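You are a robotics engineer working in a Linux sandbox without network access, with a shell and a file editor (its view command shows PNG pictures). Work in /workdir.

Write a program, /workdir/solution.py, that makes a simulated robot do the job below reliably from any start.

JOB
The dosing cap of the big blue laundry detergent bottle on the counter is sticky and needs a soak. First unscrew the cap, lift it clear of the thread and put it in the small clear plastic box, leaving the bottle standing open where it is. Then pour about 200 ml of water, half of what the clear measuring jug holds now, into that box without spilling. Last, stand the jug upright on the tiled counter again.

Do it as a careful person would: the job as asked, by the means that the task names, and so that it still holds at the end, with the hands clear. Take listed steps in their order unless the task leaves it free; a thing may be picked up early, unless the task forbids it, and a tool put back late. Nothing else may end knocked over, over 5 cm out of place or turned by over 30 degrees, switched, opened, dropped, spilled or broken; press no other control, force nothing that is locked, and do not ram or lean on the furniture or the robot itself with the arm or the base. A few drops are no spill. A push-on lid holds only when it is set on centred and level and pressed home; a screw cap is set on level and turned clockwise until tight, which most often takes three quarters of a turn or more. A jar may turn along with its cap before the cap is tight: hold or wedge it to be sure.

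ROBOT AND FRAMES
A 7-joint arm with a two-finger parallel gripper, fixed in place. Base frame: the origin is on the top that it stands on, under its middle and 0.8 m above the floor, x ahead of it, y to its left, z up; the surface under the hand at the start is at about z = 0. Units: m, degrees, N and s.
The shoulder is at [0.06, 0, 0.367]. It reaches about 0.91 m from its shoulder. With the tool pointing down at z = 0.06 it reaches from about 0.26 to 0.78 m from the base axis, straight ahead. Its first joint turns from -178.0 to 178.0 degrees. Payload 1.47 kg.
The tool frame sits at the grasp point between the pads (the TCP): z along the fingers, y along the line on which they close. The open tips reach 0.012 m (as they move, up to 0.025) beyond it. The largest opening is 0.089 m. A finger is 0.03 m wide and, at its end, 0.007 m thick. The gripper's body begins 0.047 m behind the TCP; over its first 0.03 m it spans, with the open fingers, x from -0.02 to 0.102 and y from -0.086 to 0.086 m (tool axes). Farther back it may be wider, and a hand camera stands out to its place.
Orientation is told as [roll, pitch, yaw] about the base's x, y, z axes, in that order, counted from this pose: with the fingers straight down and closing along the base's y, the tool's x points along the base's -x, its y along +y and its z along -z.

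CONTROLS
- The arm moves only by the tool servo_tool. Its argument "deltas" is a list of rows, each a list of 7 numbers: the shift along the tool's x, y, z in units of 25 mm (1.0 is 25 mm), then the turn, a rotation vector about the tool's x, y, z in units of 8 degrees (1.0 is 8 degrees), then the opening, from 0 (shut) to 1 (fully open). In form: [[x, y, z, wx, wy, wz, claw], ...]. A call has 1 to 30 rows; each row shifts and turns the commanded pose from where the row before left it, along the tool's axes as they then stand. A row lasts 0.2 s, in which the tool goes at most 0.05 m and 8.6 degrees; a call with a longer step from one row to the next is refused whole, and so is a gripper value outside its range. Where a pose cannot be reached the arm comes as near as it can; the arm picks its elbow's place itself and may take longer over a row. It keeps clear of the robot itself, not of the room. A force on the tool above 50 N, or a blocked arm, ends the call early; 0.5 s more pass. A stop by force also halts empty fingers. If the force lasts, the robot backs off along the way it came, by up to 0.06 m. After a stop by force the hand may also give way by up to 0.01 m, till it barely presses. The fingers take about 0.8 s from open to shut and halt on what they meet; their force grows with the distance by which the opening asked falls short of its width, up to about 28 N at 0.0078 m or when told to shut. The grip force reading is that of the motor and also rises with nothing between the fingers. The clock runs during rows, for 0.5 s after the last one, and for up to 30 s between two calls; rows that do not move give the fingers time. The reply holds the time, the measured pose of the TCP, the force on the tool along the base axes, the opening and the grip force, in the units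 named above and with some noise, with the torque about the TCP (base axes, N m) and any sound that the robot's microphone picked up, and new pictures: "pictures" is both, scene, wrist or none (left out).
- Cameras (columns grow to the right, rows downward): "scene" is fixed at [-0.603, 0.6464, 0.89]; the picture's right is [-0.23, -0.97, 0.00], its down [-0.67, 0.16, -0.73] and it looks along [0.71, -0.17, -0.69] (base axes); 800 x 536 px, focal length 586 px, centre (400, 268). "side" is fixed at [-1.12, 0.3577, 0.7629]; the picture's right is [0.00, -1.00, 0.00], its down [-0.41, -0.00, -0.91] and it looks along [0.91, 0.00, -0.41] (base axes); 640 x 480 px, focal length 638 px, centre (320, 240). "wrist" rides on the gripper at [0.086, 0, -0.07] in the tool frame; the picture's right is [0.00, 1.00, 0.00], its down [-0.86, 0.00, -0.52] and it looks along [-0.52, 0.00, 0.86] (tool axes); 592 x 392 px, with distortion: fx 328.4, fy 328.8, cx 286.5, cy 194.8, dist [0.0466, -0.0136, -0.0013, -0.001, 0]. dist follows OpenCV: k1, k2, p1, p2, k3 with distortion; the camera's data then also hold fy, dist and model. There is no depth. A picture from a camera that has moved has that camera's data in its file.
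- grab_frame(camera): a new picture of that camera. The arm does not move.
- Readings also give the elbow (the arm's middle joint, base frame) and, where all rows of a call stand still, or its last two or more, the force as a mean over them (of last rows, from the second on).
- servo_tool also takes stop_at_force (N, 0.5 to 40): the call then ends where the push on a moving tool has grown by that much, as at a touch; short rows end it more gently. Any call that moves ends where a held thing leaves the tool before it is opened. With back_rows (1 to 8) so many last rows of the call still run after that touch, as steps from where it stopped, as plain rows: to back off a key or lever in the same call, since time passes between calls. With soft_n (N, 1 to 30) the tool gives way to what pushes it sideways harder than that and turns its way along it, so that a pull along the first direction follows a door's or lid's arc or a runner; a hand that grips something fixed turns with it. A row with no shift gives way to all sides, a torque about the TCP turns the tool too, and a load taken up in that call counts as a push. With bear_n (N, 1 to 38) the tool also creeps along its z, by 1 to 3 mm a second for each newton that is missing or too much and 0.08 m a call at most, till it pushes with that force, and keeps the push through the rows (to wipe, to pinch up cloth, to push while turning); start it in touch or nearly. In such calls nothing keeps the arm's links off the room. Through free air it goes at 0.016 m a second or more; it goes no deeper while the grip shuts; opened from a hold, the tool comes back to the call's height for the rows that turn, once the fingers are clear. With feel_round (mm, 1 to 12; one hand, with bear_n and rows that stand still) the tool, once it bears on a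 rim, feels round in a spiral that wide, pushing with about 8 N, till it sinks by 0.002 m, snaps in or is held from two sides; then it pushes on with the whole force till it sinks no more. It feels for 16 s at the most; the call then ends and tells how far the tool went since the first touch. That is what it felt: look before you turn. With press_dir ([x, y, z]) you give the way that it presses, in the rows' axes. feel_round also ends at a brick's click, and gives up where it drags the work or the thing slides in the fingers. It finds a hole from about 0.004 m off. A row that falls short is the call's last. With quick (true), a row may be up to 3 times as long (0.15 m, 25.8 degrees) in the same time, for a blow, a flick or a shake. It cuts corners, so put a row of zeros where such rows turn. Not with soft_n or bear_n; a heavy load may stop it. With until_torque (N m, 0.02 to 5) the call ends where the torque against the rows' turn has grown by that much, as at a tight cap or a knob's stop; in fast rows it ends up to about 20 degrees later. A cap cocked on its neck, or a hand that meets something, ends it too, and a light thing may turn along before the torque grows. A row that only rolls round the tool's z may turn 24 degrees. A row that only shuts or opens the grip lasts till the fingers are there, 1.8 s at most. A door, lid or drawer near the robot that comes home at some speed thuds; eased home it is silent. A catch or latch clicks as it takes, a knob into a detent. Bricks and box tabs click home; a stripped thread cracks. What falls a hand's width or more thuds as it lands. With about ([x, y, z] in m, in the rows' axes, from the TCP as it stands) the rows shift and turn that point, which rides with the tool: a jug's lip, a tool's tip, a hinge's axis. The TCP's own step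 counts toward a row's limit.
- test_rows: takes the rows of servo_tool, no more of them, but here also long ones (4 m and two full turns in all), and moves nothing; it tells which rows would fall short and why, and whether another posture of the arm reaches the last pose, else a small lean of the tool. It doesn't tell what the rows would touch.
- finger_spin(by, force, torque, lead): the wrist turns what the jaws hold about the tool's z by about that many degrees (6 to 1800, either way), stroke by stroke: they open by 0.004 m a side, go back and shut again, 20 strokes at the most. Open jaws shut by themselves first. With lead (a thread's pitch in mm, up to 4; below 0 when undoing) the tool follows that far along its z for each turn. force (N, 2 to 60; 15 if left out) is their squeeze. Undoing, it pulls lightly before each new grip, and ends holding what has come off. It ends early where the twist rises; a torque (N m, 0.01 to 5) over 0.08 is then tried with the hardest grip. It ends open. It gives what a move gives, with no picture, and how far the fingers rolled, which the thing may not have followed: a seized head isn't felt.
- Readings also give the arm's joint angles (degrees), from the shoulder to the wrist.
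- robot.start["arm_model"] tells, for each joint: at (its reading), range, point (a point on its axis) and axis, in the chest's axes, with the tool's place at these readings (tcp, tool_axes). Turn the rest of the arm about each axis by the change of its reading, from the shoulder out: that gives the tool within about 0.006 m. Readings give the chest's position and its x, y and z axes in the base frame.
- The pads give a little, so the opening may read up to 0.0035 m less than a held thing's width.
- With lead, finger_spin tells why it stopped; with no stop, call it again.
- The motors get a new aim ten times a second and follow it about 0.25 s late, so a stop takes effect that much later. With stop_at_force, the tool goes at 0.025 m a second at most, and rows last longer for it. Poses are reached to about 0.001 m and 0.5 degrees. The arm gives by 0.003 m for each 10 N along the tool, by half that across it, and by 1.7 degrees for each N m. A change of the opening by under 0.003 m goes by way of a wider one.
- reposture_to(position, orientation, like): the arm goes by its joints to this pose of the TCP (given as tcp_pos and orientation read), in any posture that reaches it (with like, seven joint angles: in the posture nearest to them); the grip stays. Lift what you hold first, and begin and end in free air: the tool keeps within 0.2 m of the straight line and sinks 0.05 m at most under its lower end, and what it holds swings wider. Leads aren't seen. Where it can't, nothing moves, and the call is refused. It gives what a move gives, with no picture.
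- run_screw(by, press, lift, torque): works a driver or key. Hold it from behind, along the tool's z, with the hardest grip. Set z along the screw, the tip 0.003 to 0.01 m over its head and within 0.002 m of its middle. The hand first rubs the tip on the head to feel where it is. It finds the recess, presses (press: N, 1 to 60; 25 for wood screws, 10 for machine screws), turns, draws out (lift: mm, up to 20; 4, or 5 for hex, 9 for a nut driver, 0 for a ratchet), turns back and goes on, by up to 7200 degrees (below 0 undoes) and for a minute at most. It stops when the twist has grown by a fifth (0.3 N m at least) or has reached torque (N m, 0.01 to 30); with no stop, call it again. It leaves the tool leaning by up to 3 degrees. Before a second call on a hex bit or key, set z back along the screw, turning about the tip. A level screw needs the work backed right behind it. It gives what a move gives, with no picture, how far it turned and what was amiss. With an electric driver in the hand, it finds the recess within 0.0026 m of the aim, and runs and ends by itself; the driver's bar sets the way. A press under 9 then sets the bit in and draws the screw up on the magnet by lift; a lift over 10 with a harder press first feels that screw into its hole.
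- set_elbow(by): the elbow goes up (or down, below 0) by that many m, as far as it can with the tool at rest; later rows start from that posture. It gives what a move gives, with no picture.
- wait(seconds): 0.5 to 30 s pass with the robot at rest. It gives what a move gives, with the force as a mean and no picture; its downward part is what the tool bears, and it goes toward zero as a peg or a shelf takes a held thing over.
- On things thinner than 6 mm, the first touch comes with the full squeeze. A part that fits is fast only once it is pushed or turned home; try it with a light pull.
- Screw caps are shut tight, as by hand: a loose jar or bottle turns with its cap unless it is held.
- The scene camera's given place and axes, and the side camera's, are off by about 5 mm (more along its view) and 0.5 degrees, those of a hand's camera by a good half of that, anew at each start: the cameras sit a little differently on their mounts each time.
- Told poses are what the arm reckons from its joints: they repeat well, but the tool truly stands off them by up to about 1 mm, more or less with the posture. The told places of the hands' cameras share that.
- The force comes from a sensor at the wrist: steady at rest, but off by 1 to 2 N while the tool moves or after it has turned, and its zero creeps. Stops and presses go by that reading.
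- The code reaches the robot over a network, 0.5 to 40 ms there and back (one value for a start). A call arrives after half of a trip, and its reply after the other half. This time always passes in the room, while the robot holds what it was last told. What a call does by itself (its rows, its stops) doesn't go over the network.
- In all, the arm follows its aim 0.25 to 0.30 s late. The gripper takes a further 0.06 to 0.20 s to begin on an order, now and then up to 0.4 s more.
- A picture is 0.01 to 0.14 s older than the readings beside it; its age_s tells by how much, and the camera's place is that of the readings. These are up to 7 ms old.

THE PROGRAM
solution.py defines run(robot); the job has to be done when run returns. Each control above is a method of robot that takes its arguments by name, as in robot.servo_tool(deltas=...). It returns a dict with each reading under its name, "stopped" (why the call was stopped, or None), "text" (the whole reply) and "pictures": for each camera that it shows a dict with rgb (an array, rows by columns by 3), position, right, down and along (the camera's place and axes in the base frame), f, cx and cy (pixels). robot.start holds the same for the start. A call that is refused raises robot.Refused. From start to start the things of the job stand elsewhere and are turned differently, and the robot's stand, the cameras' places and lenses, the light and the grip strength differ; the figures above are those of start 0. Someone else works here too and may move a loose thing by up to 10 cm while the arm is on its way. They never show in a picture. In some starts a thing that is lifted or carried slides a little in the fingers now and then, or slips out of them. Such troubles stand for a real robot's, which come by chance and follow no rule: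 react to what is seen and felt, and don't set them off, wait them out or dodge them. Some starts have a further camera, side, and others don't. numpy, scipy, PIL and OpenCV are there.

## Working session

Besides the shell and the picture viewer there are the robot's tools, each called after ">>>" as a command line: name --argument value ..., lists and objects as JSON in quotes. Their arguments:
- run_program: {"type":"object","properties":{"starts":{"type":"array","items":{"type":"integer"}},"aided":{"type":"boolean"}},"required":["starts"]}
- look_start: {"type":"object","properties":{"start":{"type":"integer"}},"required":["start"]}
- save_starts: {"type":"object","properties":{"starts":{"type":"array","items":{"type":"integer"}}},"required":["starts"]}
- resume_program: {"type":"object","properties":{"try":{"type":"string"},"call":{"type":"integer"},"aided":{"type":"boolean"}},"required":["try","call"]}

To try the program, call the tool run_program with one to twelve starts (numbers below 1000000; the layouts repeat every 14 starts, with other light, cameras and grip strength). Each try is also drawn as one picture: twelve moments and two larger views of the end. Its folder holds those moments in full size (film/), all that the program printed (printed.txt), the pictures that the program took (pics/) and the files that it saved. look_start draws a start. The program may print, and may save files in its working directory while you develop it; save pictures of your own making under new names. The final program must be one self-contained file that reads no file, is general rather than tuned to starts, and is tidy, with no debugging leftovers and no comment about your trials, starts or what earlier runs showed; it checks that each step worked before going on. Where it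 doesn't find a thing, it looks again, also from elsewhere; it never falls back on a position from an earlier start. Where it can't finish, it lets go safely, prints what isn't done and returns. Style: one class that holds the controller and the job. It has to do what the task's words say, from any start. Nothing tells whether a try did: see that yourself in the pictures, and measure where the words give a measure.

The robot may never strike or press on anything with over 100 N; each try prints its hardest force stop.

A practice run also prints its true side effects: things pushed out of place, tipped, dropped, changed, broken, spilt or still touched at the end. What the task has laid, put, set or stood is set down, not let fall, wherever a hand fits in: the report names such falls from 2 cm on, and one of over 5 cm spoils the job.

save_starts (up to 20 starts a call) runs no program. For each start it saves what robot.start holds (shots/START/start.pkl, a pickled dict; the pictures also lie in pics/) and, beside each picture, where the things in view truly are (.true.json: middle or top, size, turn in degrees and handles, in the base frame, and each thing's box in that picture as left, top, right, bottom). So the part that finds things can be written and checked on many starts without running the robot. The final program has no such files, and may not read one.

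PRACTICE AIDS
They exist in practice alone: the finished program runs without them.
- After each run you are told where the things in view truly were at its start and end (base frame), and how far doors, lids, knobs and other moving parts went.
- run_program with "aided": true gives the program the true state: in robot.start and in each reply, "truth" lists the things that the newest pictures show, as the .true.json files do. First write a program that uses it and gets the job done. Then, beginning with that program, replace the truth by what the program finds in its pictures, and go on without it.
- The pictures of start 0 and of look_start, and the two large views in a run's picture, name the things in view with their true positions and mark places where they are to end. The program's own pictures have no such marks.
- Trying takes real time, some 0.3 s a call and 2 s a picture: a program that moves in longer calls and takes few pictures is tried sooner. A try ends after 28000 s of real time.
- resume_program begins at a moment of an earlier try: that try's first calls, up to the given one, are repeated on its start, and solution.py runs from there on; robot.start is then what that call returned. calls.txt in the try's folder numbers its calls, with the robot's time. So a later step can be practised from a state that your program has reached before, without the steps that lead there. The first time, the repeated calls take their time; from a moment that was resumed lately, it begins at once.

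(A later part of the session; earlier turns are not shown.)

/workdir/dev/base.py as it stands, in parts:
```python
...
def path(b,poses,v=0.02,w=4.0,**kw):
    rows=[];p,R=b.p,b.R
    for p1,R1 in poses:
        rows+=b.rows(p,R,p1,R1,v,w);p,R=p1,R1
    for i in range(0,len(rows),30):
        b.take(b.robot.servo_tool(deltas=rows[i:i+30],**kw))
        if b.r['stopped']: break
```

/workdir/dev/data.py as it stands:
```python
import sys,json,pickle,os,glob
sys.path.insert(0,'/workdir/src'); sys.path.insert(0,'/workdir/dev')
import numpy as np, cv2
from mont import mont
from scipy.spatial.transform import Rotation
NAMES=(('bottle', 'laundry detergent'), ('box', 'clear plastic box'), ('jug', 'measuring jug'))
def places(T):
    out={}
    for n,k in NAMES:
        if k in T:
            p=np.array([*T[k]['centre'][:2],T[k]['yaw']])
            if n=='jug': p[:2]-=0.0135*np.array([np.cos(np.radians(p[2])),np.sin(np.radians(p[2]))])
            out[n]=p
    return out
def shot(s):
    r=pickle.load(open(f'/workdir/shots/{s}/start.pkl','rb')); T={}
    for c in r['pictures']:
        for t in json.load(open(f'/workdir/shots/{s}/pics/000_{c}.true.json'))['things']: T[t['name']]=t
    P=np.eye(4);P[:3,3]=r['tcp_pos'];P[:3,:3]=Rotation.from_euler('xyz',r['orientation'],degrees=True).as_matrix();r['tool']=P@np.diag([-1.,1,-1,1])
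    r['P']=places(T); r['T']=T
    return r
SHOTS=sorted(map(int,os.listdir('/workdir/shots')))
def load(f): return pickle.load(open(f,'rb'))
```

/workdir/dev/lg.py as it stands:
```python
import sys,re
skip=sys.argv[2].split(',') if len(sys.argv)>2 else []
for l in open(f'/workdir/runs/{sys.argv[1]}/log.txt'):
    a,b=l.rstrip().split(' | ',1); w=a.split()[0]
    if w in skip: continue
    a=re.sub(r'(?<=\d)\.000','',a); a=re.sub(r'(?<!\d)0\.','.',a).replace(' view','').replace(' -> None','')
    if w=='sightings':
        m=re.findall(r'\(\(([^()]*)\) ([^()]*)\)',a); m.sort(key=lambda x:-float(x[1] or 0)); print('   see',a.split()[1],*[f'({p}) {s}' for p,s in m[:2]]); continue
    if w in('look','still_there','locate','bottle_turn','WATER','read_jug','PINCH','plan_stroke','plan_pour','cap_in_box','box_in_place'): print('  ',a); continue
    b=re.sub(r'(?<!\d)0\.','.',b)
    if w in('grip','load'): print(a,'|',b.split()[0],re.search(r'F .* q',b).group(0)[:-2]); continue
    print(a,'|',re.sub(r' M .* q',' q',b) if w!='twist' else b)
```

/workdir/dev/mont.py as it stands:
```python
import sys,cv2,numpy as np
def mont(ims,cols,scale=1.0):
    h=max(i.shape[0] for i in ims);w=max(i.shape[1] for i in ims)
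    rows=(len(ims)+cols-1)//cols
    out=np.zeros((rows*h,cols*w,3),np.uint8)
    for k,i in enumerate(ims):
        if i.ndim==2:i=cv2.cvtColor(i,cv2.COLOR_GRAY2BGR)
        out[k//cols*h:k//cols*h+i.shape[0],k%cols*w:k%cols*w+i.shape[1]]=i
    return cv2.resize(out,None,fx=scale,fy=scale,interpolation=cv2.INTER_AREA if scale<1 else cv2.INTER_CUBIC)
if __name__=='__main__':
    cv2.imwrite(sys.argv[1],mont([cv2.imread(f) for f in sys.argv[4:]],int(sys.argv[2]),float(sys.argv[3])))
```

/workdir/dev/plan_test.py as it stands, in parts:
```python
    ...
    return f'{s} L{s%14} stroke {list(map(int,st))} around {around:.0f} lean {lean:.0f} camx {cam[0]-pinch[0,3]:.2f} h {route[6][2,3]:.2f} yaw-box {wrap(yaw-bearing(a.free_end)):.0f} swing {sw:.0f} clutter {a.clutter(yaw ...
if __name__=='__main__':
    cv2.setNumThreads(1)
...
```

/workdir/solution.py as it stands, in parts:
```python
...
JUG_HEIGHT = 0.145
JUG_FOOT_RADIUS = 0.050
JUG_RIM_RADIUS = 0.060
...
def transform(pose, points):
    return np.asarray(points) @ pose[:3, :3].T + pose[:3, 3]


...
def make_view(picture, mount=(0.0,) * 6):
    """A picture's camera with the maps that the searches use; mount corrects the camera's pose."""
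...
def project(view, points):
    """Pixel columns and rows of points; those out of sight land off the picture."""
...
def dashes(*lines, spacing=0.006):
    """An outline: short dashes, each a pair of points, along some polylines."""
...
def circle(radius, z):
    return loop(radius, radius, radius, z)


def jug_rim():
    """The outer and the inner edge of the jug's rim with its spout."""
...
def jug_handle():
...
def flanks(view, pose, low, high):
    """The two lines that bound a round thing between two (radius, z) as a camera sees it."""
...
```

>>> run_program --starts '[6,1,3,4,13]'

```text
start 6: the program ran to its end; ended at 309 s after 150 calls; force stops 0; side effects: none; picture: runs/020_start6/film.png
truly, at the start (base frame, m): laundry detergent middle [0.012, -0.219, 0.142], turned 144.0 degrees; lid middle [0.012, -0.219, 0.267], turned 144.0 degrees; clear plastic box middle [0.347, -0.314, 0.03], turned -78.0 degrees; measuring jug middle [0.036, -0.62, 0.073], turned 32.0 degrees; tiled counter top [0.29, -0.65, 0.0], turned -90.0 degrees; spray head middle [0.469, -0.017, 0.305], turned to 0.0 degrees (shut -25.0, open 30.0); bottle cap middle [0.554, -0.524, 0.229], turned -140.0 degrees; bottle cap middle [0.642, -0.483, 0.319], turned -125.0 degrees; tap gooseneck middle [0.566, -0.006, 0.404], turned to 0.0 degrees (shut -20.0, open 15.0)
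truly, at the end (base frame, m): laundry detergent middle [0.011, -0.221, 0.142], turned 149.0 degrees; lid middle [0.364, -0.31, 0.028], turned 146.0 degrees; clear plastic box middle [0.347, -0.314, 0.03], turned -78.0 degrees; measuring jug middle [0.021, -0.647, 0.073], turned 50.0 degrees; tiled counter top [0.29, -0.65, 0.0], turned -90.0 degrees; right insole heel middle [0.181, -0.719, 0.003], turned to 0.0 degrees (shut -75.0, open 75.0)
truly, parts that move: spray head turns from -25 (shut) to 30 (open) degrees: 0 at the start, 0 to 0 on the way, 0 at the end; tap gooseneck turns from -20 (shut) to 15 (open) degrees: 0 at the start, 0 to 0 on the way, 0 at the end; spray switch turns from 0 (shut) to 22 (open) degrees: -0 at the start, -0 to -0 on the way, -0 at the end; tap spout turns from -70 (shut) to 70 (open) degrees: 0 at the start, 0 to 0 on the way, 0 at the end; tap lever turns from 0 (shut) to 90 (open) degrees: 0 at the start, 0 to 0 on the way, 0 at the end; right insole toe turns from -75 (shut) to 75 (open) degrees: -0 at the start, -0 to -0 on the way, -0 at the end; right insole heel turns from -75 (shut) to 75 (open) degrees: 0 at the start, 0 to 0 on the way, 0 at the end
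Done: the cap soaks in about 204 ml and the jug stands again.

start 1: the program ran to its end; ended at 201 s after 100 calls; force stops 0; side effects: none; picture: runs/020_start1/film.png
truly, at the start (base frame, m): laundry detergent middle [0.669, 0.053, 0.142], turned 139.0 degrees; lid middle [0.669, 0.053, 0.267], turned 139.0 degrees; clear plastic box middle [0.437, -0.297, 0.03], turned -168.0 degrees; measuring jug middle [0.209, -0.229, 0.073], turned 30.0 degrees; tiled counter top [0.1, -0.24, 0.0], turned -180.0 degrees; bottle cap middle [0.226, -0.504, 0.229], turned 130.0 degrees; bottle cap middle [0.267, -0.592, 0.319], turned 145.0 degrees; spray head middle [0.733, -0.419, 0.305], turned to 0.0 degrees (shut -25.0, open 30.0); clear lid middle [0.441, -0.296, 0.003], turned -168.0 degrees
truly, at the end (base frame, m): laundry detergent middle [0.668, 0.054, 0.142], turned 142.0 degrees; lid middle [0.442, -0.315, 0.028], turned 120.0 degrees; clear plastic box middle [0.437, -0.297, 0.03], turned -168.0 degrees; measuring jug middle [0.207, -0.228, 0.073], turned 31.0 degrees; tiled counter top [0.1, -0.24, 0.0], turned -180.0 degrees; bottle cap middle [0.226, -0.504, 0.229], turned 130.0 degrees; bottle cap middle [0.267, -0.592, 0.319], turned 145.0 degrees; shoe soap bottle middle [0.226, -0.504, 0.117], turned 130.0 degrees
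truly, parts that move: spray head turns from -25 (shut) to 30 (open) degrees: 0 at the start, 0 to 0 on the way, 0 at the end; tap gooseneck turns from -20 (shut) to 15 (open) degrees: 0 at the start, 0 to 0 on the way, 0 at the end; tap spout turns from -70 (shut) to 70 (open) degrees: 0 at the start, 0 to 0 on the way, 0 at the end; tap lever turns from 0 (shut) to 90 (open) degrees: 0 at the start, 0 to 0 on the way, 0 at the end; right insole toe turns from -75 (shut) to 75 (open) degrees: -0 at the start, -0 to -0 on the way, -0 at the end; right insole heel turns from -75 (shut) to 75 (open) degrees: 0 at the start, 0 to 0 on the way, 0 at the end
Done: the cap soaks in about 195 ml and the jug stands again.

start 3: the program ran to its end; ended at 222 s after 113 calls; force stops 0; side effects: none; picture: runs/020_start3/film.png
truly, at the start (base frame, m): laundry detergent middle [0.259, 0.137, 0.142], turned 141.0 degrees; lid middle [0.259, 0.137, 0.267], turned 141.0 degrees; clear plastic box middle [0.313, 0.347, 0.03], turned 12.0 degrees; measuring jug middle [0.628, 0.082, 0.073], turned -87.0 degrees; tiled counter top [0.65, 0.29, 0.0], turned 0.0 degrees
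truly, at the end (base frame, m): laundry detergent middle [0.258, 0.136, 0.142], turned 146.0 degrees; lid middle [0.307, 0.365, 0.028], turned 116.0 degrees; clear plastic box middle [0.314, 0.348, 0.03], turned 12.0 degrees; measuring jug middle [0.626, 0.089, 0.073], turned -105.0 degrees; tiled counter top [0.65, 0.29, 0.0], turned 0.0 degrees; right insole heel middle [0.719, 0.181, 0.003], turned to 0.0 degrees (shut -75.0, open 75.0)
truly, parts that move: spray head turns from -25 (shut) to 30 (open) degrees: 0 at the start, 0 to 0 on the way, 0 at the end; tap gooseneck turns from -20 (shut) to 15 (open) degrees: 0 at the start, 0 to 0 on the way, 0 at the end; tap spout turns from -70 (shut) to 70 (open) degrees: 0 at the start, 0 to 0 on the way, 0 at the end; tap lever turns from 0 (shut) to 90 (open) degrees: 0 at the start, 0 to 0 on the way, 0 at the end; right insole toe turns from -75 (shut) to 75 (open) degrees: -0 at the start, -0 to -0 on the way, -0 at the end; right insole heel turns from -75 (shut) to 75 (open) degrees: 0 at the start, 0 to 0 on the way, 0 at the end; dial turns from 0 (shut) to 355 (open) degrees: 0 at the start, 0 to 0 on the way, 0 at the end
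Done: the cap soaks in about 188 ml and the jug stands again.

start 4: the program ran to its end; ended at 126 s after 69 calls; force stops 0; side effects: none; picture: runs/020_start4/film.png
truly, at the start (base frame, m): laundry detergent middle [0.363, 0.414, 0.142], turned -22.0 degrees; lid middle [0.363, 0.414, 0.267], turned -22.0 degrees; clear plastic box middle [0.66, 0.169, 0.03], turned -123.0 degrees; measuring jug middle [0.24, 0.227, 0.073], turned -117.0 degrees; tiled counter top [0.382, -0.028, 0.0], turned -135.0 degrees; bottle cap middle [0.658, -0.126, 0.229], turned 175.0 degrees; bottle cap middle [0.749, -0.159, 0.319], turned -170.0 degrees
truly, at the end (base frame, m): laundry detergent middle [0.366, 0.415, 0.142], turned -16.0 degrees; lid middle [0.675, 0.139, 0.037], turned 144.0 degrees; clear plastic box middle [0.656, 0.168, 0.03], turned -118.0 degrees; measuring jug middle [0.236, 0.228, 0.073], turned -119.0 degrees; tiled counter top [0.382, -0.028, 0.0], turned -135.0 degrees
truly, parts that move: spray head turns from -25 (shut) to 30 (open) degrees: 0 at the start, 0 to 0 on the way, 0 at the end; tap gooseneck turns from -20 (shut) to 15 (open) degrees: 0 at the start, 0 to 0 on the way, 0 at the end; tap spout turns from -70 (shut) to 70 (open) degrees: 0 at the start, 0 to 0 on the way, 0 at the end; tap lever turns from 0 (shut) to 90 (open) degrees: 0 at the start, 0 to 0 on the way, 0 at the end; right insole heel turns from -75 (shut) to 75 (open) degrees: 0 at the start, 0 to 0 on the way, 0 at the end
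Looking again: the cap slipped out of the hand.
Stopped: the jug doesn't hang in the fingers. Not done: pour the water, stand the jug on the counter.

start 13: the program ran to its end; ended at 224 s after 107 calls; force stops 0; side effects: none; picture: runs/020_start13/film.png
truly, at the start (base frame, m): laundry detergent middle [0.439, 0.032, 0.142], turned -21.0 degrees; lid middle [0.439, 0.032, 0.267], turned -21.0 degrees; clear plastic box middle [0.313, 0.347, 0.03], turned 12.0 degrees; measuring jug middle [0.723, 0.04, 0.073], turned -21.0 degrees; tiled counter top [0.65, 0.29, 0.0], turned 0.0 degrees
truly, at the end (base frame, m): laundry detergent middle [0.439, 0.029, 0.142], turned -16.0 degrees; lid middle [0.314, 0.367, 0.028], turned -39.0 degrees; clear plastic box middle [0.314, 0.348, 0.03], turned 12.0 degrees; measuring jug middle [0.723, 0.039, 0.073], turned -18.0 degrees; tiled counter top [0.65, 0.29, 0.0], turned 0.0 degrees; right insole heel middle [0.719, 0.181, 0.003], turned to 0.0 degrees (shut -75.0, open 75.0)
truly, parts that move: spray head turns from -25 (shut) to 30 (open) degrees: 0 at the start, 0 to 0 on the way, 0 at the end; tap gooseneck turns from -20 (shut) to 15 (open) degrees: 0 at the start, 0 to 0 on the way, 0 at the end; right insole heel turns from -75 (shut) to 75 (open) degrees: 0 at the start, 0 to 0 on the way, 0 at the end; tap spout turns from -70 (shut) to 70 (open) degrees: 0 at the start, 0 to 0 on the way, 0 at the end; tap lever turns from 0 (shut) to 90 (open) degrees: 0 at the start, 0 to 0 on the way, 0 at the end; right insole toe turns from -75 (shut) to 75 (open) degrees: -0 at the start, -0 to -0 on the way, -0 at the end; dial turns from 0 (shut) to 355 (open) degrees: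 0 at the start, 0 to 0 on the way, 0 at the end; spray switch turns from 0 (shut) to 22 (open) degrees: -0 at the start, -0 to -0 on the way, -0 at the end
Done: the cap soaks in about 204 ml and the jug stands again.
```

```bash
cd /workdir && python dev/lg.py 020_start4 still_there,twist | tail -n +38 | cut -c1-210; grep -h "False" runs/020_start4/log.txt | cut -c150-330
```

```text
   see bottle (.364 .416 -22) .953
   bottle_turn -> 0
grip 0 -> .057 | 37.0 F .2 .3 2.3 M -.08 .07 .0 op .0572 27.8
grip .075 -> .075 | 47.4 F .5 -.1 -.1 M .02 .07 -.01 op .0748 .1
follow (T(.364 .416 .275)) .040 8 -> True | 50.0 .3638 .4165 .2756 o .1 .2 129.1 F .1 -.1 -.1 q 54 12 0 111 0 57 105
   look 13 wrist
   see bottle (.363 .417 -22) .963
   bottle_turn -> 0
grip 0 -> .057 | 52.2 F -1.5 -1.7 .8 M -.04 -.03 -.03 op .0568 27.5
follow (T(.364 .416 .277)) .040 8 -> True | 58.6 .366 .4159 .278 o .1 -.1 -20.9 F -1.7 -1.5 1.0 q 34 12 21 111 -5 58 -102
grip .075 -> .075 | 59.7 F -5.4 -.2 1.4 M .0 -.79 .0 op .0748 .0
follow (T(.364 .416 .275)) .040 8 -> True | 66.1 .3638 .4162 .276 o .1 .3 129.0 F .1 .1 .1 q 54 12 0 111 0 57 105
grip 0 -> .057 | 68.0 F 2.4 1.9 2.2 M -.11 .11 -.01 op .0572 27.8
follow (T(.364 .416 .277)) .040 8 -> True | 74.4 .3661 .415 .2784 o -.2 -.4 -21.0 F -1.2 -1.6 1.8 q 34 12 21 111 -6 58 -101
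follow (T(.364 .416 .332)) (stop_at_force 5) -> True | 77.2 .3642 .4162 .3335 o -.2 -.2 -21.1 F .2 -.1 -.3 q 34 9 22 105 -4 66 -102
follow (T(.364 .416 .400)) .040 8 -> True | 78.6 .364 .4172 .4011 o -.3 -.2 -21.1 F .0 -.3 -.3 q 34 8 22 96 -3 77 -102
load 1.500 -> 1.390 | 83.2 F 4.9 .4 -1.4 M -.04 .71 -.01 op .0 22.1
grip .089 -> .089 | 84.7 F 5.0 .5 -1.5 M -.06 .72 .0 op .0888 .1
follow (T(.623 .159 .280)) .040 8 -> True | 87.0 .6217 .159 .2798 o .0 20.0 -164.2 F 5.3 -.5 -.8 q 22 12 -6 117 2 31 -2
   look 14 wrist
   see box (.656 .169 63.300) .419 (.636 .178 63.600) .296
   locate box .280 ->
   see cap (.675 .138 55) .950
   cap_in_box -> (-.019 -.031)
   cap_in_box -> (-.019 -.031)
follow (T(.622 .159 .400)) .040 8 -> True | 89.5 .6216 .1586 .4 o .0 19.9 -164.1 F 5.6 -.6 -1.2 q 21 6 -6 105 1 50 -1
reposture (53.831 -16.028 0 118.365 -.001 57.660 .001) | 90.8 .3407 .3851 .4607 o .3 20.2 -126.0 F 5.3 -.5 -.2 q 54 -16 0 118 0 58 0
follow (T(.341 .385 .460)) .040 8 -> True | 92.0 .3425 .3847 .4594 o -.3 19.7 -126.2 F 5.1 -.5 -.9 q 54 -16 0 118 0 58 0
   look 15 wrist
   see bottle (.370 .412 -14) .966
   locate bottle ->
grip .089 -> .089 | 93.3 F 4.9 -.7 -.8 M .1 .64 .21 op .0888 .1
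follow (T(.260 .255 .280)) .040 8 -> True | 95.5 .26 .2549 .2792 o -.1 .0 -128.4 F 4.9 .3 -1.4 q 51 -26 1 150 0 56 0
   look 16 wrist
   see jug (.247 .239 -115.500) .271 (.232 .237 144) .121
   locate jug .280 ->
follow (T(.249 .242 .240)) .040 8 -> True | 97.8 .2482 .2412 .2394 o -.1 -.1 -128.4 F 5.3 .2 -1.4 q 51 -25 1 157 1 49 0
   look 17 wrist
   see jug (.247 .240 -115.500) .312 (.250 .219 -126) .113
   WATER (396.926 .048)
   read_jug -> 396.926
   look 18 scene
   plan_pour (view) -> (T(0 -.056 .123) (T(.626 .099 .110)) 270)
grip .034 -> .034 | 102.9 F 5.2 .0 -1.5 M .02 .75 .0 op .034 .1
follow (T(.191 .266 .203)) .040 8 -> True | 104.3 .1897 .2657 .2026 o 3.7 -.3 -115.5 F 4.6 .0 -.9 q 57 -22 9 161 0 41 2
   look 19 wrist
   see jug (.246 .239 -115.500) .254 (.237 .209 -56.250) .106
follow (T(.191 .265 .188)) .015 8 -> True | 106.8 .1901 .2654 .1877 o 3.6 -.2 -115.6 F 5.0 .0 -1.3 q 57 -20 10 162 -1 38 2
follow (T(.195 .263 .123)) (stop_at_force 4) -> True | 109.9 .1936 .263 .1227 o 3.6 -.3 -115.5 F .1 .1 .1 q 53 -5 11 164 -7 21 7
load -> .040 | 111.1 F .0 .1 .0 M -.02 .01 .0 op .034 .1
grip 0 -> .006 | 112.4 F .4 -.1 -.1 M .02 .02 .02 op .006 28.0
follow (T(.195 .263 .150)) .005 8 -> True | 115.6 .1935 .2628 .1506 o 3.1 -.2 -115.6 F -.1 -.2 .1 q 55 -12 10 164 -2 28 2
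load -> .100 | 116.7 F -.1 .2 -.2 M .1 .25 .0 op .006 27.5
follow (T(.195 .263 .163)) .020 3 -> True | 118.7 .1934 .2628 .1625 o 3.6 -.1 -115.6 F -.2 .3 -5.5 q 55 -15 10 164 -2 31 2
follow (T(.195 .263 .113)) (stop_at_force 4) -> False | 120.8 .1936 .2633 .1334 o 3.7 -.1 -115.6 F -.4 .0 -5.4 q 53 -8 12 164 -5 23 5 stopped in row 2: the force on the tool changed by as much as was aske
grip .031 -> .031 | 121.9 F .1 .1 .1 M -.01 .02 .0 op .0308 .0
follow (T(.190 .265 .203)) .020 -> True | 123.7 .1889 .265 .2031 o 3.7 .0 -115.6 F .1 .2 .6 q 56 -23 11 162 1 41 1
follow (T(.189 .265 .400)) .040 8 -> True | 125.7 .1886 .2648 .4007 o 3.7 .0 -115.7 F -.2 -.5 .2 q 57 -37 8 137 1 80 -2
 q 53 -8 12 164 -5 23 5 stopped in row 2: the force on the tool changed by as much as was aske
```

```bash
cd /workdir && python dev/lg.py 020_start6 twist,grip,follow,reposture,load | sed -n '/cap_in_box/,$p' | cut -c1-150; python dev/lg.py 020_start6 | grep -i "block\|False" | cut -c1-200;  python dev/lg.py 020_start3 twist,grip,follow,reposture,load | sed -n '/read_jug/,$p' | cut -c1-150
```

```text
   cap_in_box -> (.001 -.018)
   cap_in_box -> (.001 -.018)
   look 16 wrist
   see bottle (.014 -.228 154) .894
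   locate bottle ->
   look 17 wrist
   see jug (.023 -.628 31.500) .467 (-.004 -.618 106.500) .105
   locate jug .280 ->
   look 18 wrist
   see jug (.023 -.628 32.250) .474 (.004 -.633 39) .102
   still_there jug -> True
   WATER (397.155 .055)
   read_jug -> 397.155
   look 19 scene
   plan_pour (view) -> (T(0 -.056 .123) (T(.335 -.236 .110)) 75)
   look 20 wrist
   see jug (.024 -.628 29.250) .361 (.004 -.636 -106.500) .103
   still_there jug -> True
   look 21 wrist
   PINCH .325 (3.613 -1.894 -2.948) (-1.102 -7.982 -1.103) tilt 7.781
   look 22 wrist
   see box (.345 -.313 101.700) .371 (.371 -.308 101.100) .253
   still_there box -> True
   box_in_place -> True
   look 23 wrist
   PINCH .352 (-1.570 .171 2.114) (-.840 .506 -1.284) tilt 44.320
   look 24 wrist
   PINCH .258 (3.316 .612 -5.540) (-.017 -7.266 -.781) tilt 68.500
   look 25 wrist
   PINCH .359 (-3.377 -.529 6.941) (.267 8.289 -.450) tilt 36.424
   look 26 wrist
   see jug (.016 -.644 41.250) .349 (.185 -.723 -111) .119
   locate jug .280 ->
   look 27 wrist
   see jug (.017 -.643 39.750) .342 (-0 -.641 120) .111
   still_there jug -> True
   WATER (395.735 .054)
   read_jug -> 395.735
   look 28 wrist
   see box (.345 -.312 101.700) .464 (.324 -.317 101.700) .322
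   locate box ->
   look 29 scene
   plan_pour (view) -> (T(0 -.056 .123) (T(.335 -.237 .110)) 75)
   look 30 wrist
   see jug (.017 -.644 39) .367 (-.001 -.651 156) .102
   still_there jug -> True
   look 31 wrist
   PINCH .324 (1.818 -1.339 5.269) (.442 -.390 -1.273) tilt .454
   look 32 wrist
   see box (.345 -.314 101.700) .370 (.371 -.308 101.100) .263
   still_there box -> True
   box_in_place -> True
   look 33 wrist
   PINCH .281 (-1.414 -.886 -2.352) (-1.981 .405 -1.030) tilt 44.419
   look 34 wrist
   PINCH .307 (.048 -.231 -2.988) (2 .726 -1.023) tilt 61.089
   look 35 wrist
   PINCH .346 (-.891 .023 .222) (.110 .006 -.456) tilt 64.745
   look 36 wrist
   PINCH .297 (2.389 1.046 -4.477) (-2 -8.621 -1.234) tilt 54.026
   look 37 wrist
   see jug (.011 -.658 50.250) .453 (.181 -.732 -51) .131
   locate jug .280 ->
   look 38 wrist
   see jug (.012 -.658 52.500) .480 (.014 -.594 -90) .101
   still_there jug -> True
   WATER (192.813 .049)
   read_jug -> 192.813
follow (T(.365 -.308 .022)) (stop_at_force 3) -> False | 96.6 .3637 -.3089 .0357 o .1 -.1 101.1 F .2 .5 1.2 q -45 30 -1 134 1 15 33 stopped in row 3: the force on the tool changed by as much as was as
follow (T(.051 -.676 .103)) .003 (stop_at_force 4) -> False | 191.2 .0502 -.6777 .1305 o .5 31.6 27.7 F .3 .5 -4.1 q -66 51 -24 85 -19 38 87 stopped in row 11: the force on the tool changed by as much
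follow (T(.051 -.687 .098)) .003 (stop_at_force 4) -> False | 295.6 .0505 -.6869 .1307 o .8 33.2 35.6 F .3 -.2 -1.3 q -77 49 -10 86 -39 36 92 stopped in row 9: the force on the tool changed by as much
   read_jug -> 401.104
   look 22 scene
   plan_pour (view) -> (T(0 .056 .123) (T(.380 .255 .110)) 315)
   look 23 wrist
   see jug (.627 .098 -85.500) .375 (.722 .192 -141) .116
   still_there jug -> True
   look 24 wrist
   PINCH .312 (-3.132 1.538 17.567) (-.403 3.100 .303) tilt 3.131
   look 25 wrist
   see box (.311 .351 12) .333 (.317 .320 12) .276
   still_there box -> True
   box_in_place -> True
   look 26 wrist
   PINCH .221 (2.832 1.924 -.907) (.565 -1.047 .628) tilt 45.859
   look 27 wrist
   PINCH .256 (5.407 .977 -5.965) (1.433 .043 -1.402) tilt 61.136
   look 28 wrist
   PINCH .319 (-.159 -1.128 -2.482) (-.030 .930 -1.366) tilt 63.382
   look 29 wrist
   PINCH .333 (.697 .193 .213) (.266 -.009 -.456) tilt 64.212
   look 30 wrist
   PINCH .291 (-.672 .304 .836) (.233 .243 -.489) tilt 44.820
   look 31 wrist
   see jug (.630 .103 -104.250) .434 (.652 .072 -58.500) .095
   locate jug .280 ->
   look 32 wrist
   see jug (.630 .103 -104.250) .428 (.638 .171 150) .108
   still_there jug -> True
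   WATER (213.006 .050)
   read_jug -> 213.006
```

```bash
cd /workdir/dev && cat > v_pinch.py <<'E'
from data import *
sys.path.insert(0,'/workdir')
from solution import *
def draw(im,v,pose,col,k):
    out=np.vstack([jug_rim(),dashes(circle(JUG_FOOT_RADIUS,.002),spacing=.003),jug_handle()]+[dashes(s) for s in flanks(v,pose,(JUG_FOOT_RADIUS,0),(JUG_RIM_RADIUS,JUG_HEIGHT))])
    for u in project(v,transform(pose,out[::2,0])): cv2.circle(im,tuple(map(int,(u+.5)*k)),1,col,-1)
if __name__=='__main__':
  ims=[]
  for a in sys.argv[1:]:
    r,n=a.split('/'); d=load(f'../runs/{r}/{n}_wrist.pkl'); pinch,found=load(f'../runs/{r}/{n}.pinch')
    v=make_view(d['pic'],d['mount']); k=1.3
    im=cv2.resize(d['pic']['rgb'][:,:,::-1].copy(),None,fx=k,fy=k,interpolation=cv2.INTER_CUBIC)
    draw(im,v,d['tool']@np.linalg.inv(pinch),(0,200,0),k); draw(im,v,d['tool']@np.linalg.inv(found),(0,0,255),k)
    cv2.putText(im,a,(5,20),0,.6,(0,255,255),2); ims.append(im); print(a,np.round(d['mount'],4))
  cv2.imwrite('../pics/p1.png',mont(ims,2))
E
python v_pinch.py 020_start6/21 020_start6/23 020_start6/24 020_start6/36 020_start3/24 020_start3/26
```

```text
020_start6/21 [0.0013 0.0025 0.0008 0.     0.     0.125 ]
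020_start6/23 [0.0013 0.0025 0.0008 0.     0.     0.125 ]
020_start6/24 [0.0013 0.0025 0.0008 0.     0.     0.125 ]
020_start6/36 [0.0013 0.0025 0.0008 0.     0.     0.125 ]
020_start3/24 [ 0.0005 -0.0004  0.0014  0.      0.      0.0625]
020_start3/26 [ 0.0005 -0.0004  0.0014  0.      0.      0.0625]
```

View /workdir/pics/p1.png

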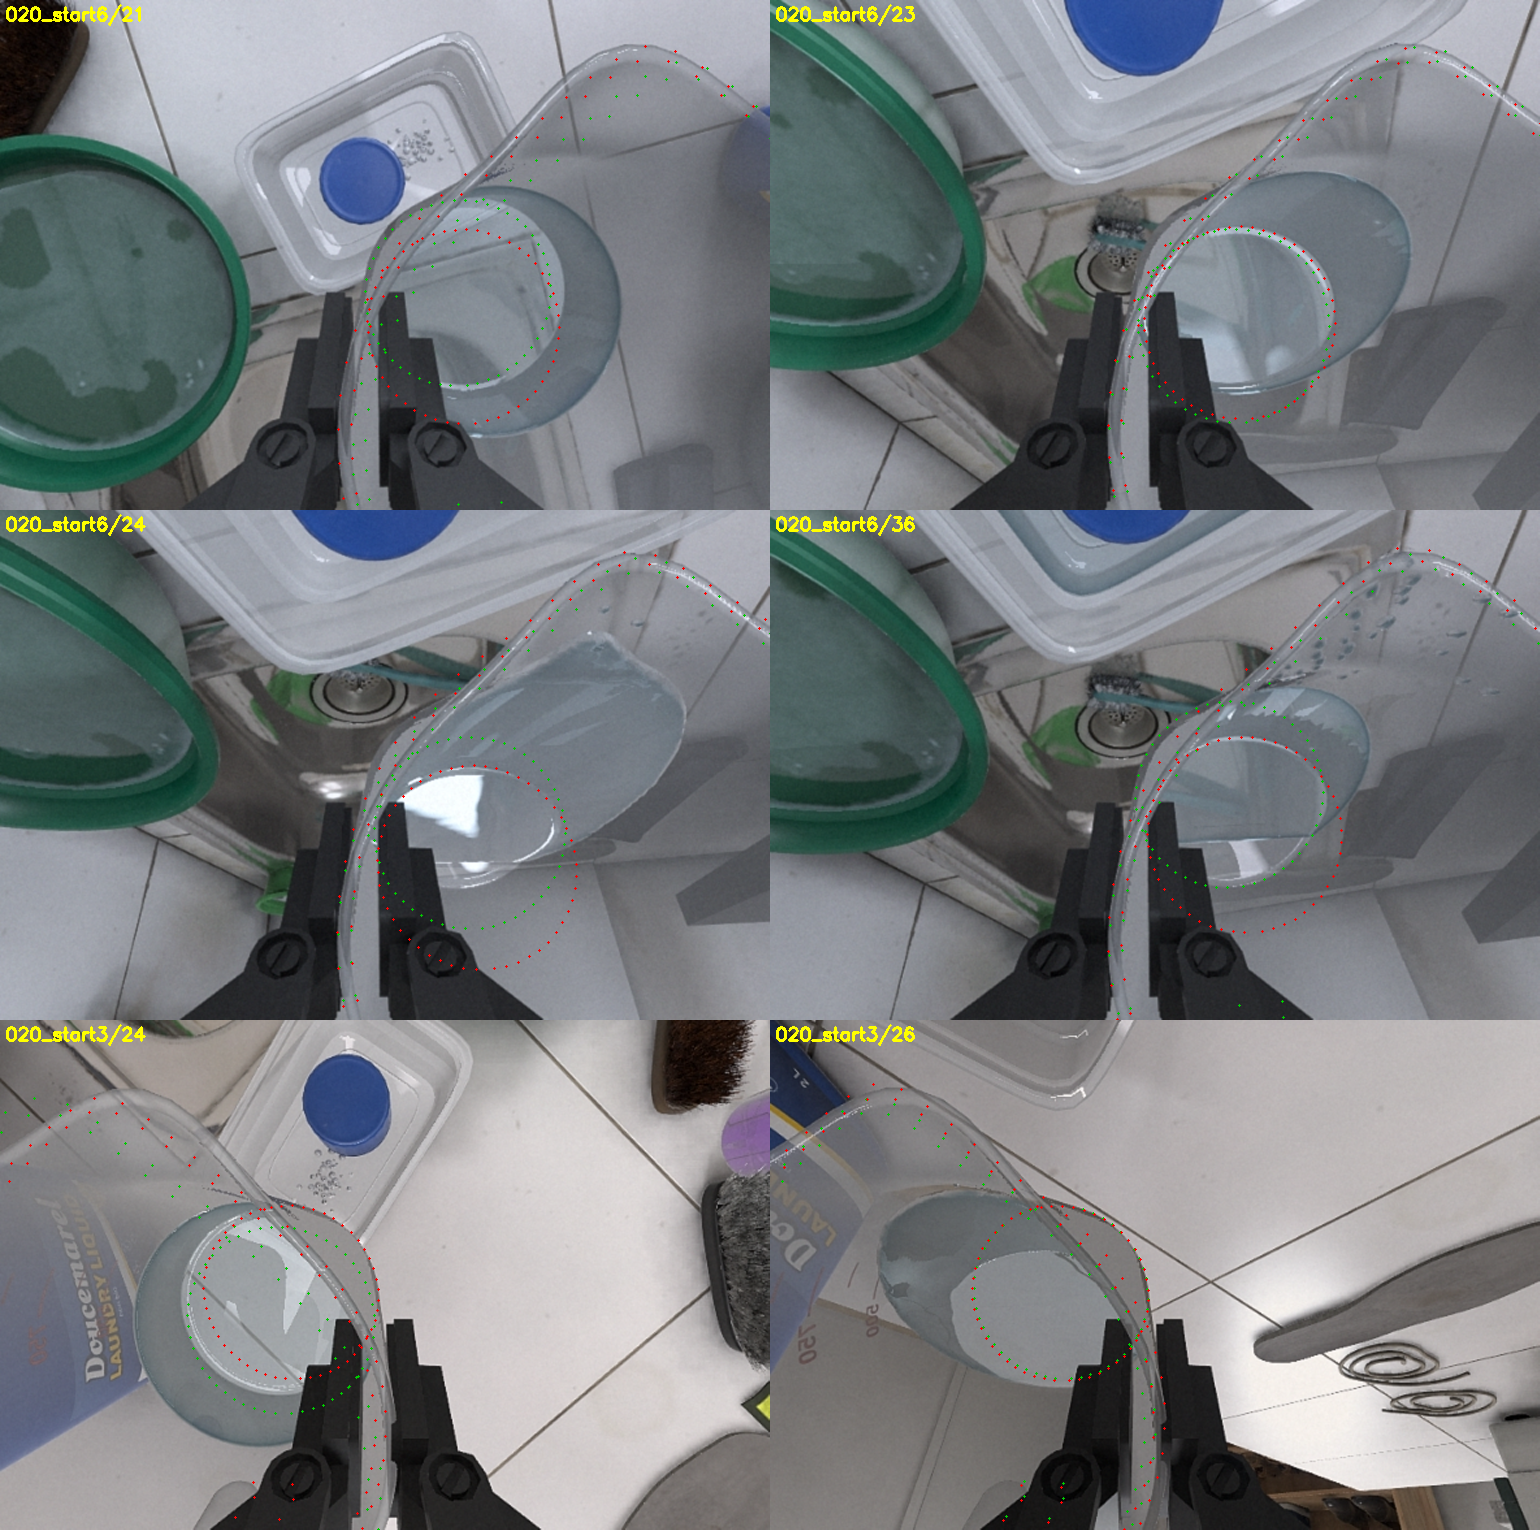

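```bash
cd /workdir/dev && cat t_held.py; python - <<'E'
from data import *
d=load('../runs/012_start1/20_jug.pkl') if os.path.exists('../runs/012_start1/20_jug.pkl') else None
print(sorted(os.listdir('../runs/012_start1')))
for f in sorted(glob.glob('../runs/012_start1/*.pkl'))[16:22]:
    d=load(f); print(f,d['held'],d['T'].get('measuring jug'))
E
```

```text
from data import *
import re,time
exec(open('/workdir/src/a_head.py').read()+open('/workdir/src/b_vision.py').read())
from multiprocessing import Pool
MO=load('mounts.pkl')
def pinch(around, facing, lean):
    taper = np.degrees(np.arctan2(JUG_RIM_RADIUS - JUG_FOOT_RADIUS, JUG_HEIGHT))
    return (turn("z", around) @ shift(jug_radius(PINCH_HEIGHT) - 0.002, 0, PINCH_HEIGHT) @ turn("y", taper) @ turn("z", 90 * facing) @ turn("y", lean) @ DOWN)
def one(r):
    m=re.search(r'plans \[\(\S+ \S+ (\(.*?\))',open(r+'/log.txt').read()) if os.path.exists(r+'/log.txt') else None
    if not m: return '',[]
    pn=pinch(*eval(m[1])); out=r[8:]+m[1]; ims=[]
    for f in sorted(glob.glob(r+'/*jug.pkl'))[2:]:
        d=load(f); v=make_view(d['pic'],camera_shift(MO[r])); T=d['T'].get('measuring jug')
        if d['held']=='jug':
            t=time.time(); p,sc,mv=find_held_jug(v,d['tool'],pn); J=d['tool']@np.linalg.inv(p); tilt=np.degrees(np.arccos(J[2,2]))
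            out+=f' | {sc:.2f} {tilt-T["tilt"]:.1f} {(1000*(transform(J,(.0135,0,.0725))-T["centre"])).round().astype(int)}'
        elif d['opening']>.08:
            J=standing(max(find_jug(v,d['P']['jug'],.05,2,200),key=lambda x:x[1])[0]); tilt=0; out+=' | end'
        else: continue
        o=[jug_rim(),dashes(circle(.05,.002))]
        if tilt<10: ml,s=find_water(v,J); out+=f' w{ml}'; o.append(dashes(circle(jug_radius(water_level(ml))-.002,water_level(ml))))
        im=d['pic']['rgb'][:,:,::-1].copy()
        for x in project(v,transform(J,np.vstack(o)[:,0])): cv2.circle(im,tuple(np.int32(np.round(x))),0,(0,0,255),-1)
        ims.append(im)
    return out+' weighed '+re.findall(r'poured (\S+)',open(r+'/log.txt').read()+' poured x')[-2:][0],ims
if __name__=='__main__':
    cv2.setNumThreads(1); np.set_printoptions(suppress=True,precision=1,linewidth=200)
    with Pool(2) as p: R=p.map(one,list(MO))
    print(*[r[0] for r in R if r[0]],sep='\n')
    cv2.imwrite('/tmp/m.png',mont([R[k][1][j] for k in (0,1,7) for j in (1,3,4)],3))
['01_jug.pkl', '02_box.pkl', '03_bottle.pkl', '04_bottle.pkl', '05_bottle.pkl', '06_bottle.pkl', '07_bottle.pkl', '08_bottle.pkl', '09_bottle.pkl', '10_bottle.pkl', '11_box.pkl', '12_box.pkl', '13_box.pkl', '14_box.pkl', '15_jug.pkl', '16_jug.pkl', '17_jug.pkl', '18_jug.pkl', '19_jug.pkl', '20_jug.pkl', '21_jug.pkl', '22_jug.pkl', '23_jug.pkl', '24_jug.pkl', '25_box.pkl', 'calls.txt', 'film', 'film.png', 'log.txt', 'pics', 'printed.txt', 'solution.py']
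../runs/012_start1/17_jug.pkl None {'name': 'measuring jug', 'centre': [0.209, -0.229, 0.073], 'size': [0.173, 0.12, 0.145], 'yaw': 30.0, 'tilt': 0, 'foot_top_z': [0.0, 0.145], 'handles': [[0.278, -0.188, 0.08]]}
../runs/012_start1/18_jug.pkl None {'name': 'measuring jug', 'centre': [0.207, -0.229, 0.073], 'size': [0.173, 0.12, 0.145], 'yaw': 31.0, 'tilt': 1, 'foot_top_z': [0.0, 0.146], 'handles': [[0.276, -0.187, 0.08]]}
../runs/012_start1/19_jug.pkl jug {'name': 'measuring jug', 'centre': [0.208, -0.23, 0.093], 'size': [0.173, 0.12, 0.145], 'yaw': 31.0, 'tilt': 1, 'foot_top_z': [0.02, 0.167], 'handles': [[0.276, -0.188, 0.1]]}
../runs/012_start1/20_jug.pkl jug {'name': 'measuring jug', 'centre': [0.497, -0.198, 0.179], 'size': [0.173, 0.12, 0.145], 'yaw': 46.0, 'tilt': 2, 'foot_top_z': [0.102, 0.255], 'handles': [[0.553, -0.14, 0.183]]}
../runs/012_start1/21_jug.pkl jug {'name': 'measuring jug', 'centre': [0.517, -0.178, 0.139], 'size': [0.173, 0.12, 0.145], 'yaw': 47.0, 'tilt': 48, 'foot_top_z': [0.025, 0.252], 'handles': [[0.551, -0.143, 0.203]]}
../runs/012_start1/22_jug.pkl jug {'name': 'measuring jug', 'centre': [0.513, -0.183, 0.146], 'size': [0.173, 0.12, 0.145], 'yaw': 47.0, 'tilt': 62, 'foot_top_z': [0.034, 0.257], 'handles': [[0.534, -0.16, 0.22]]}
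```

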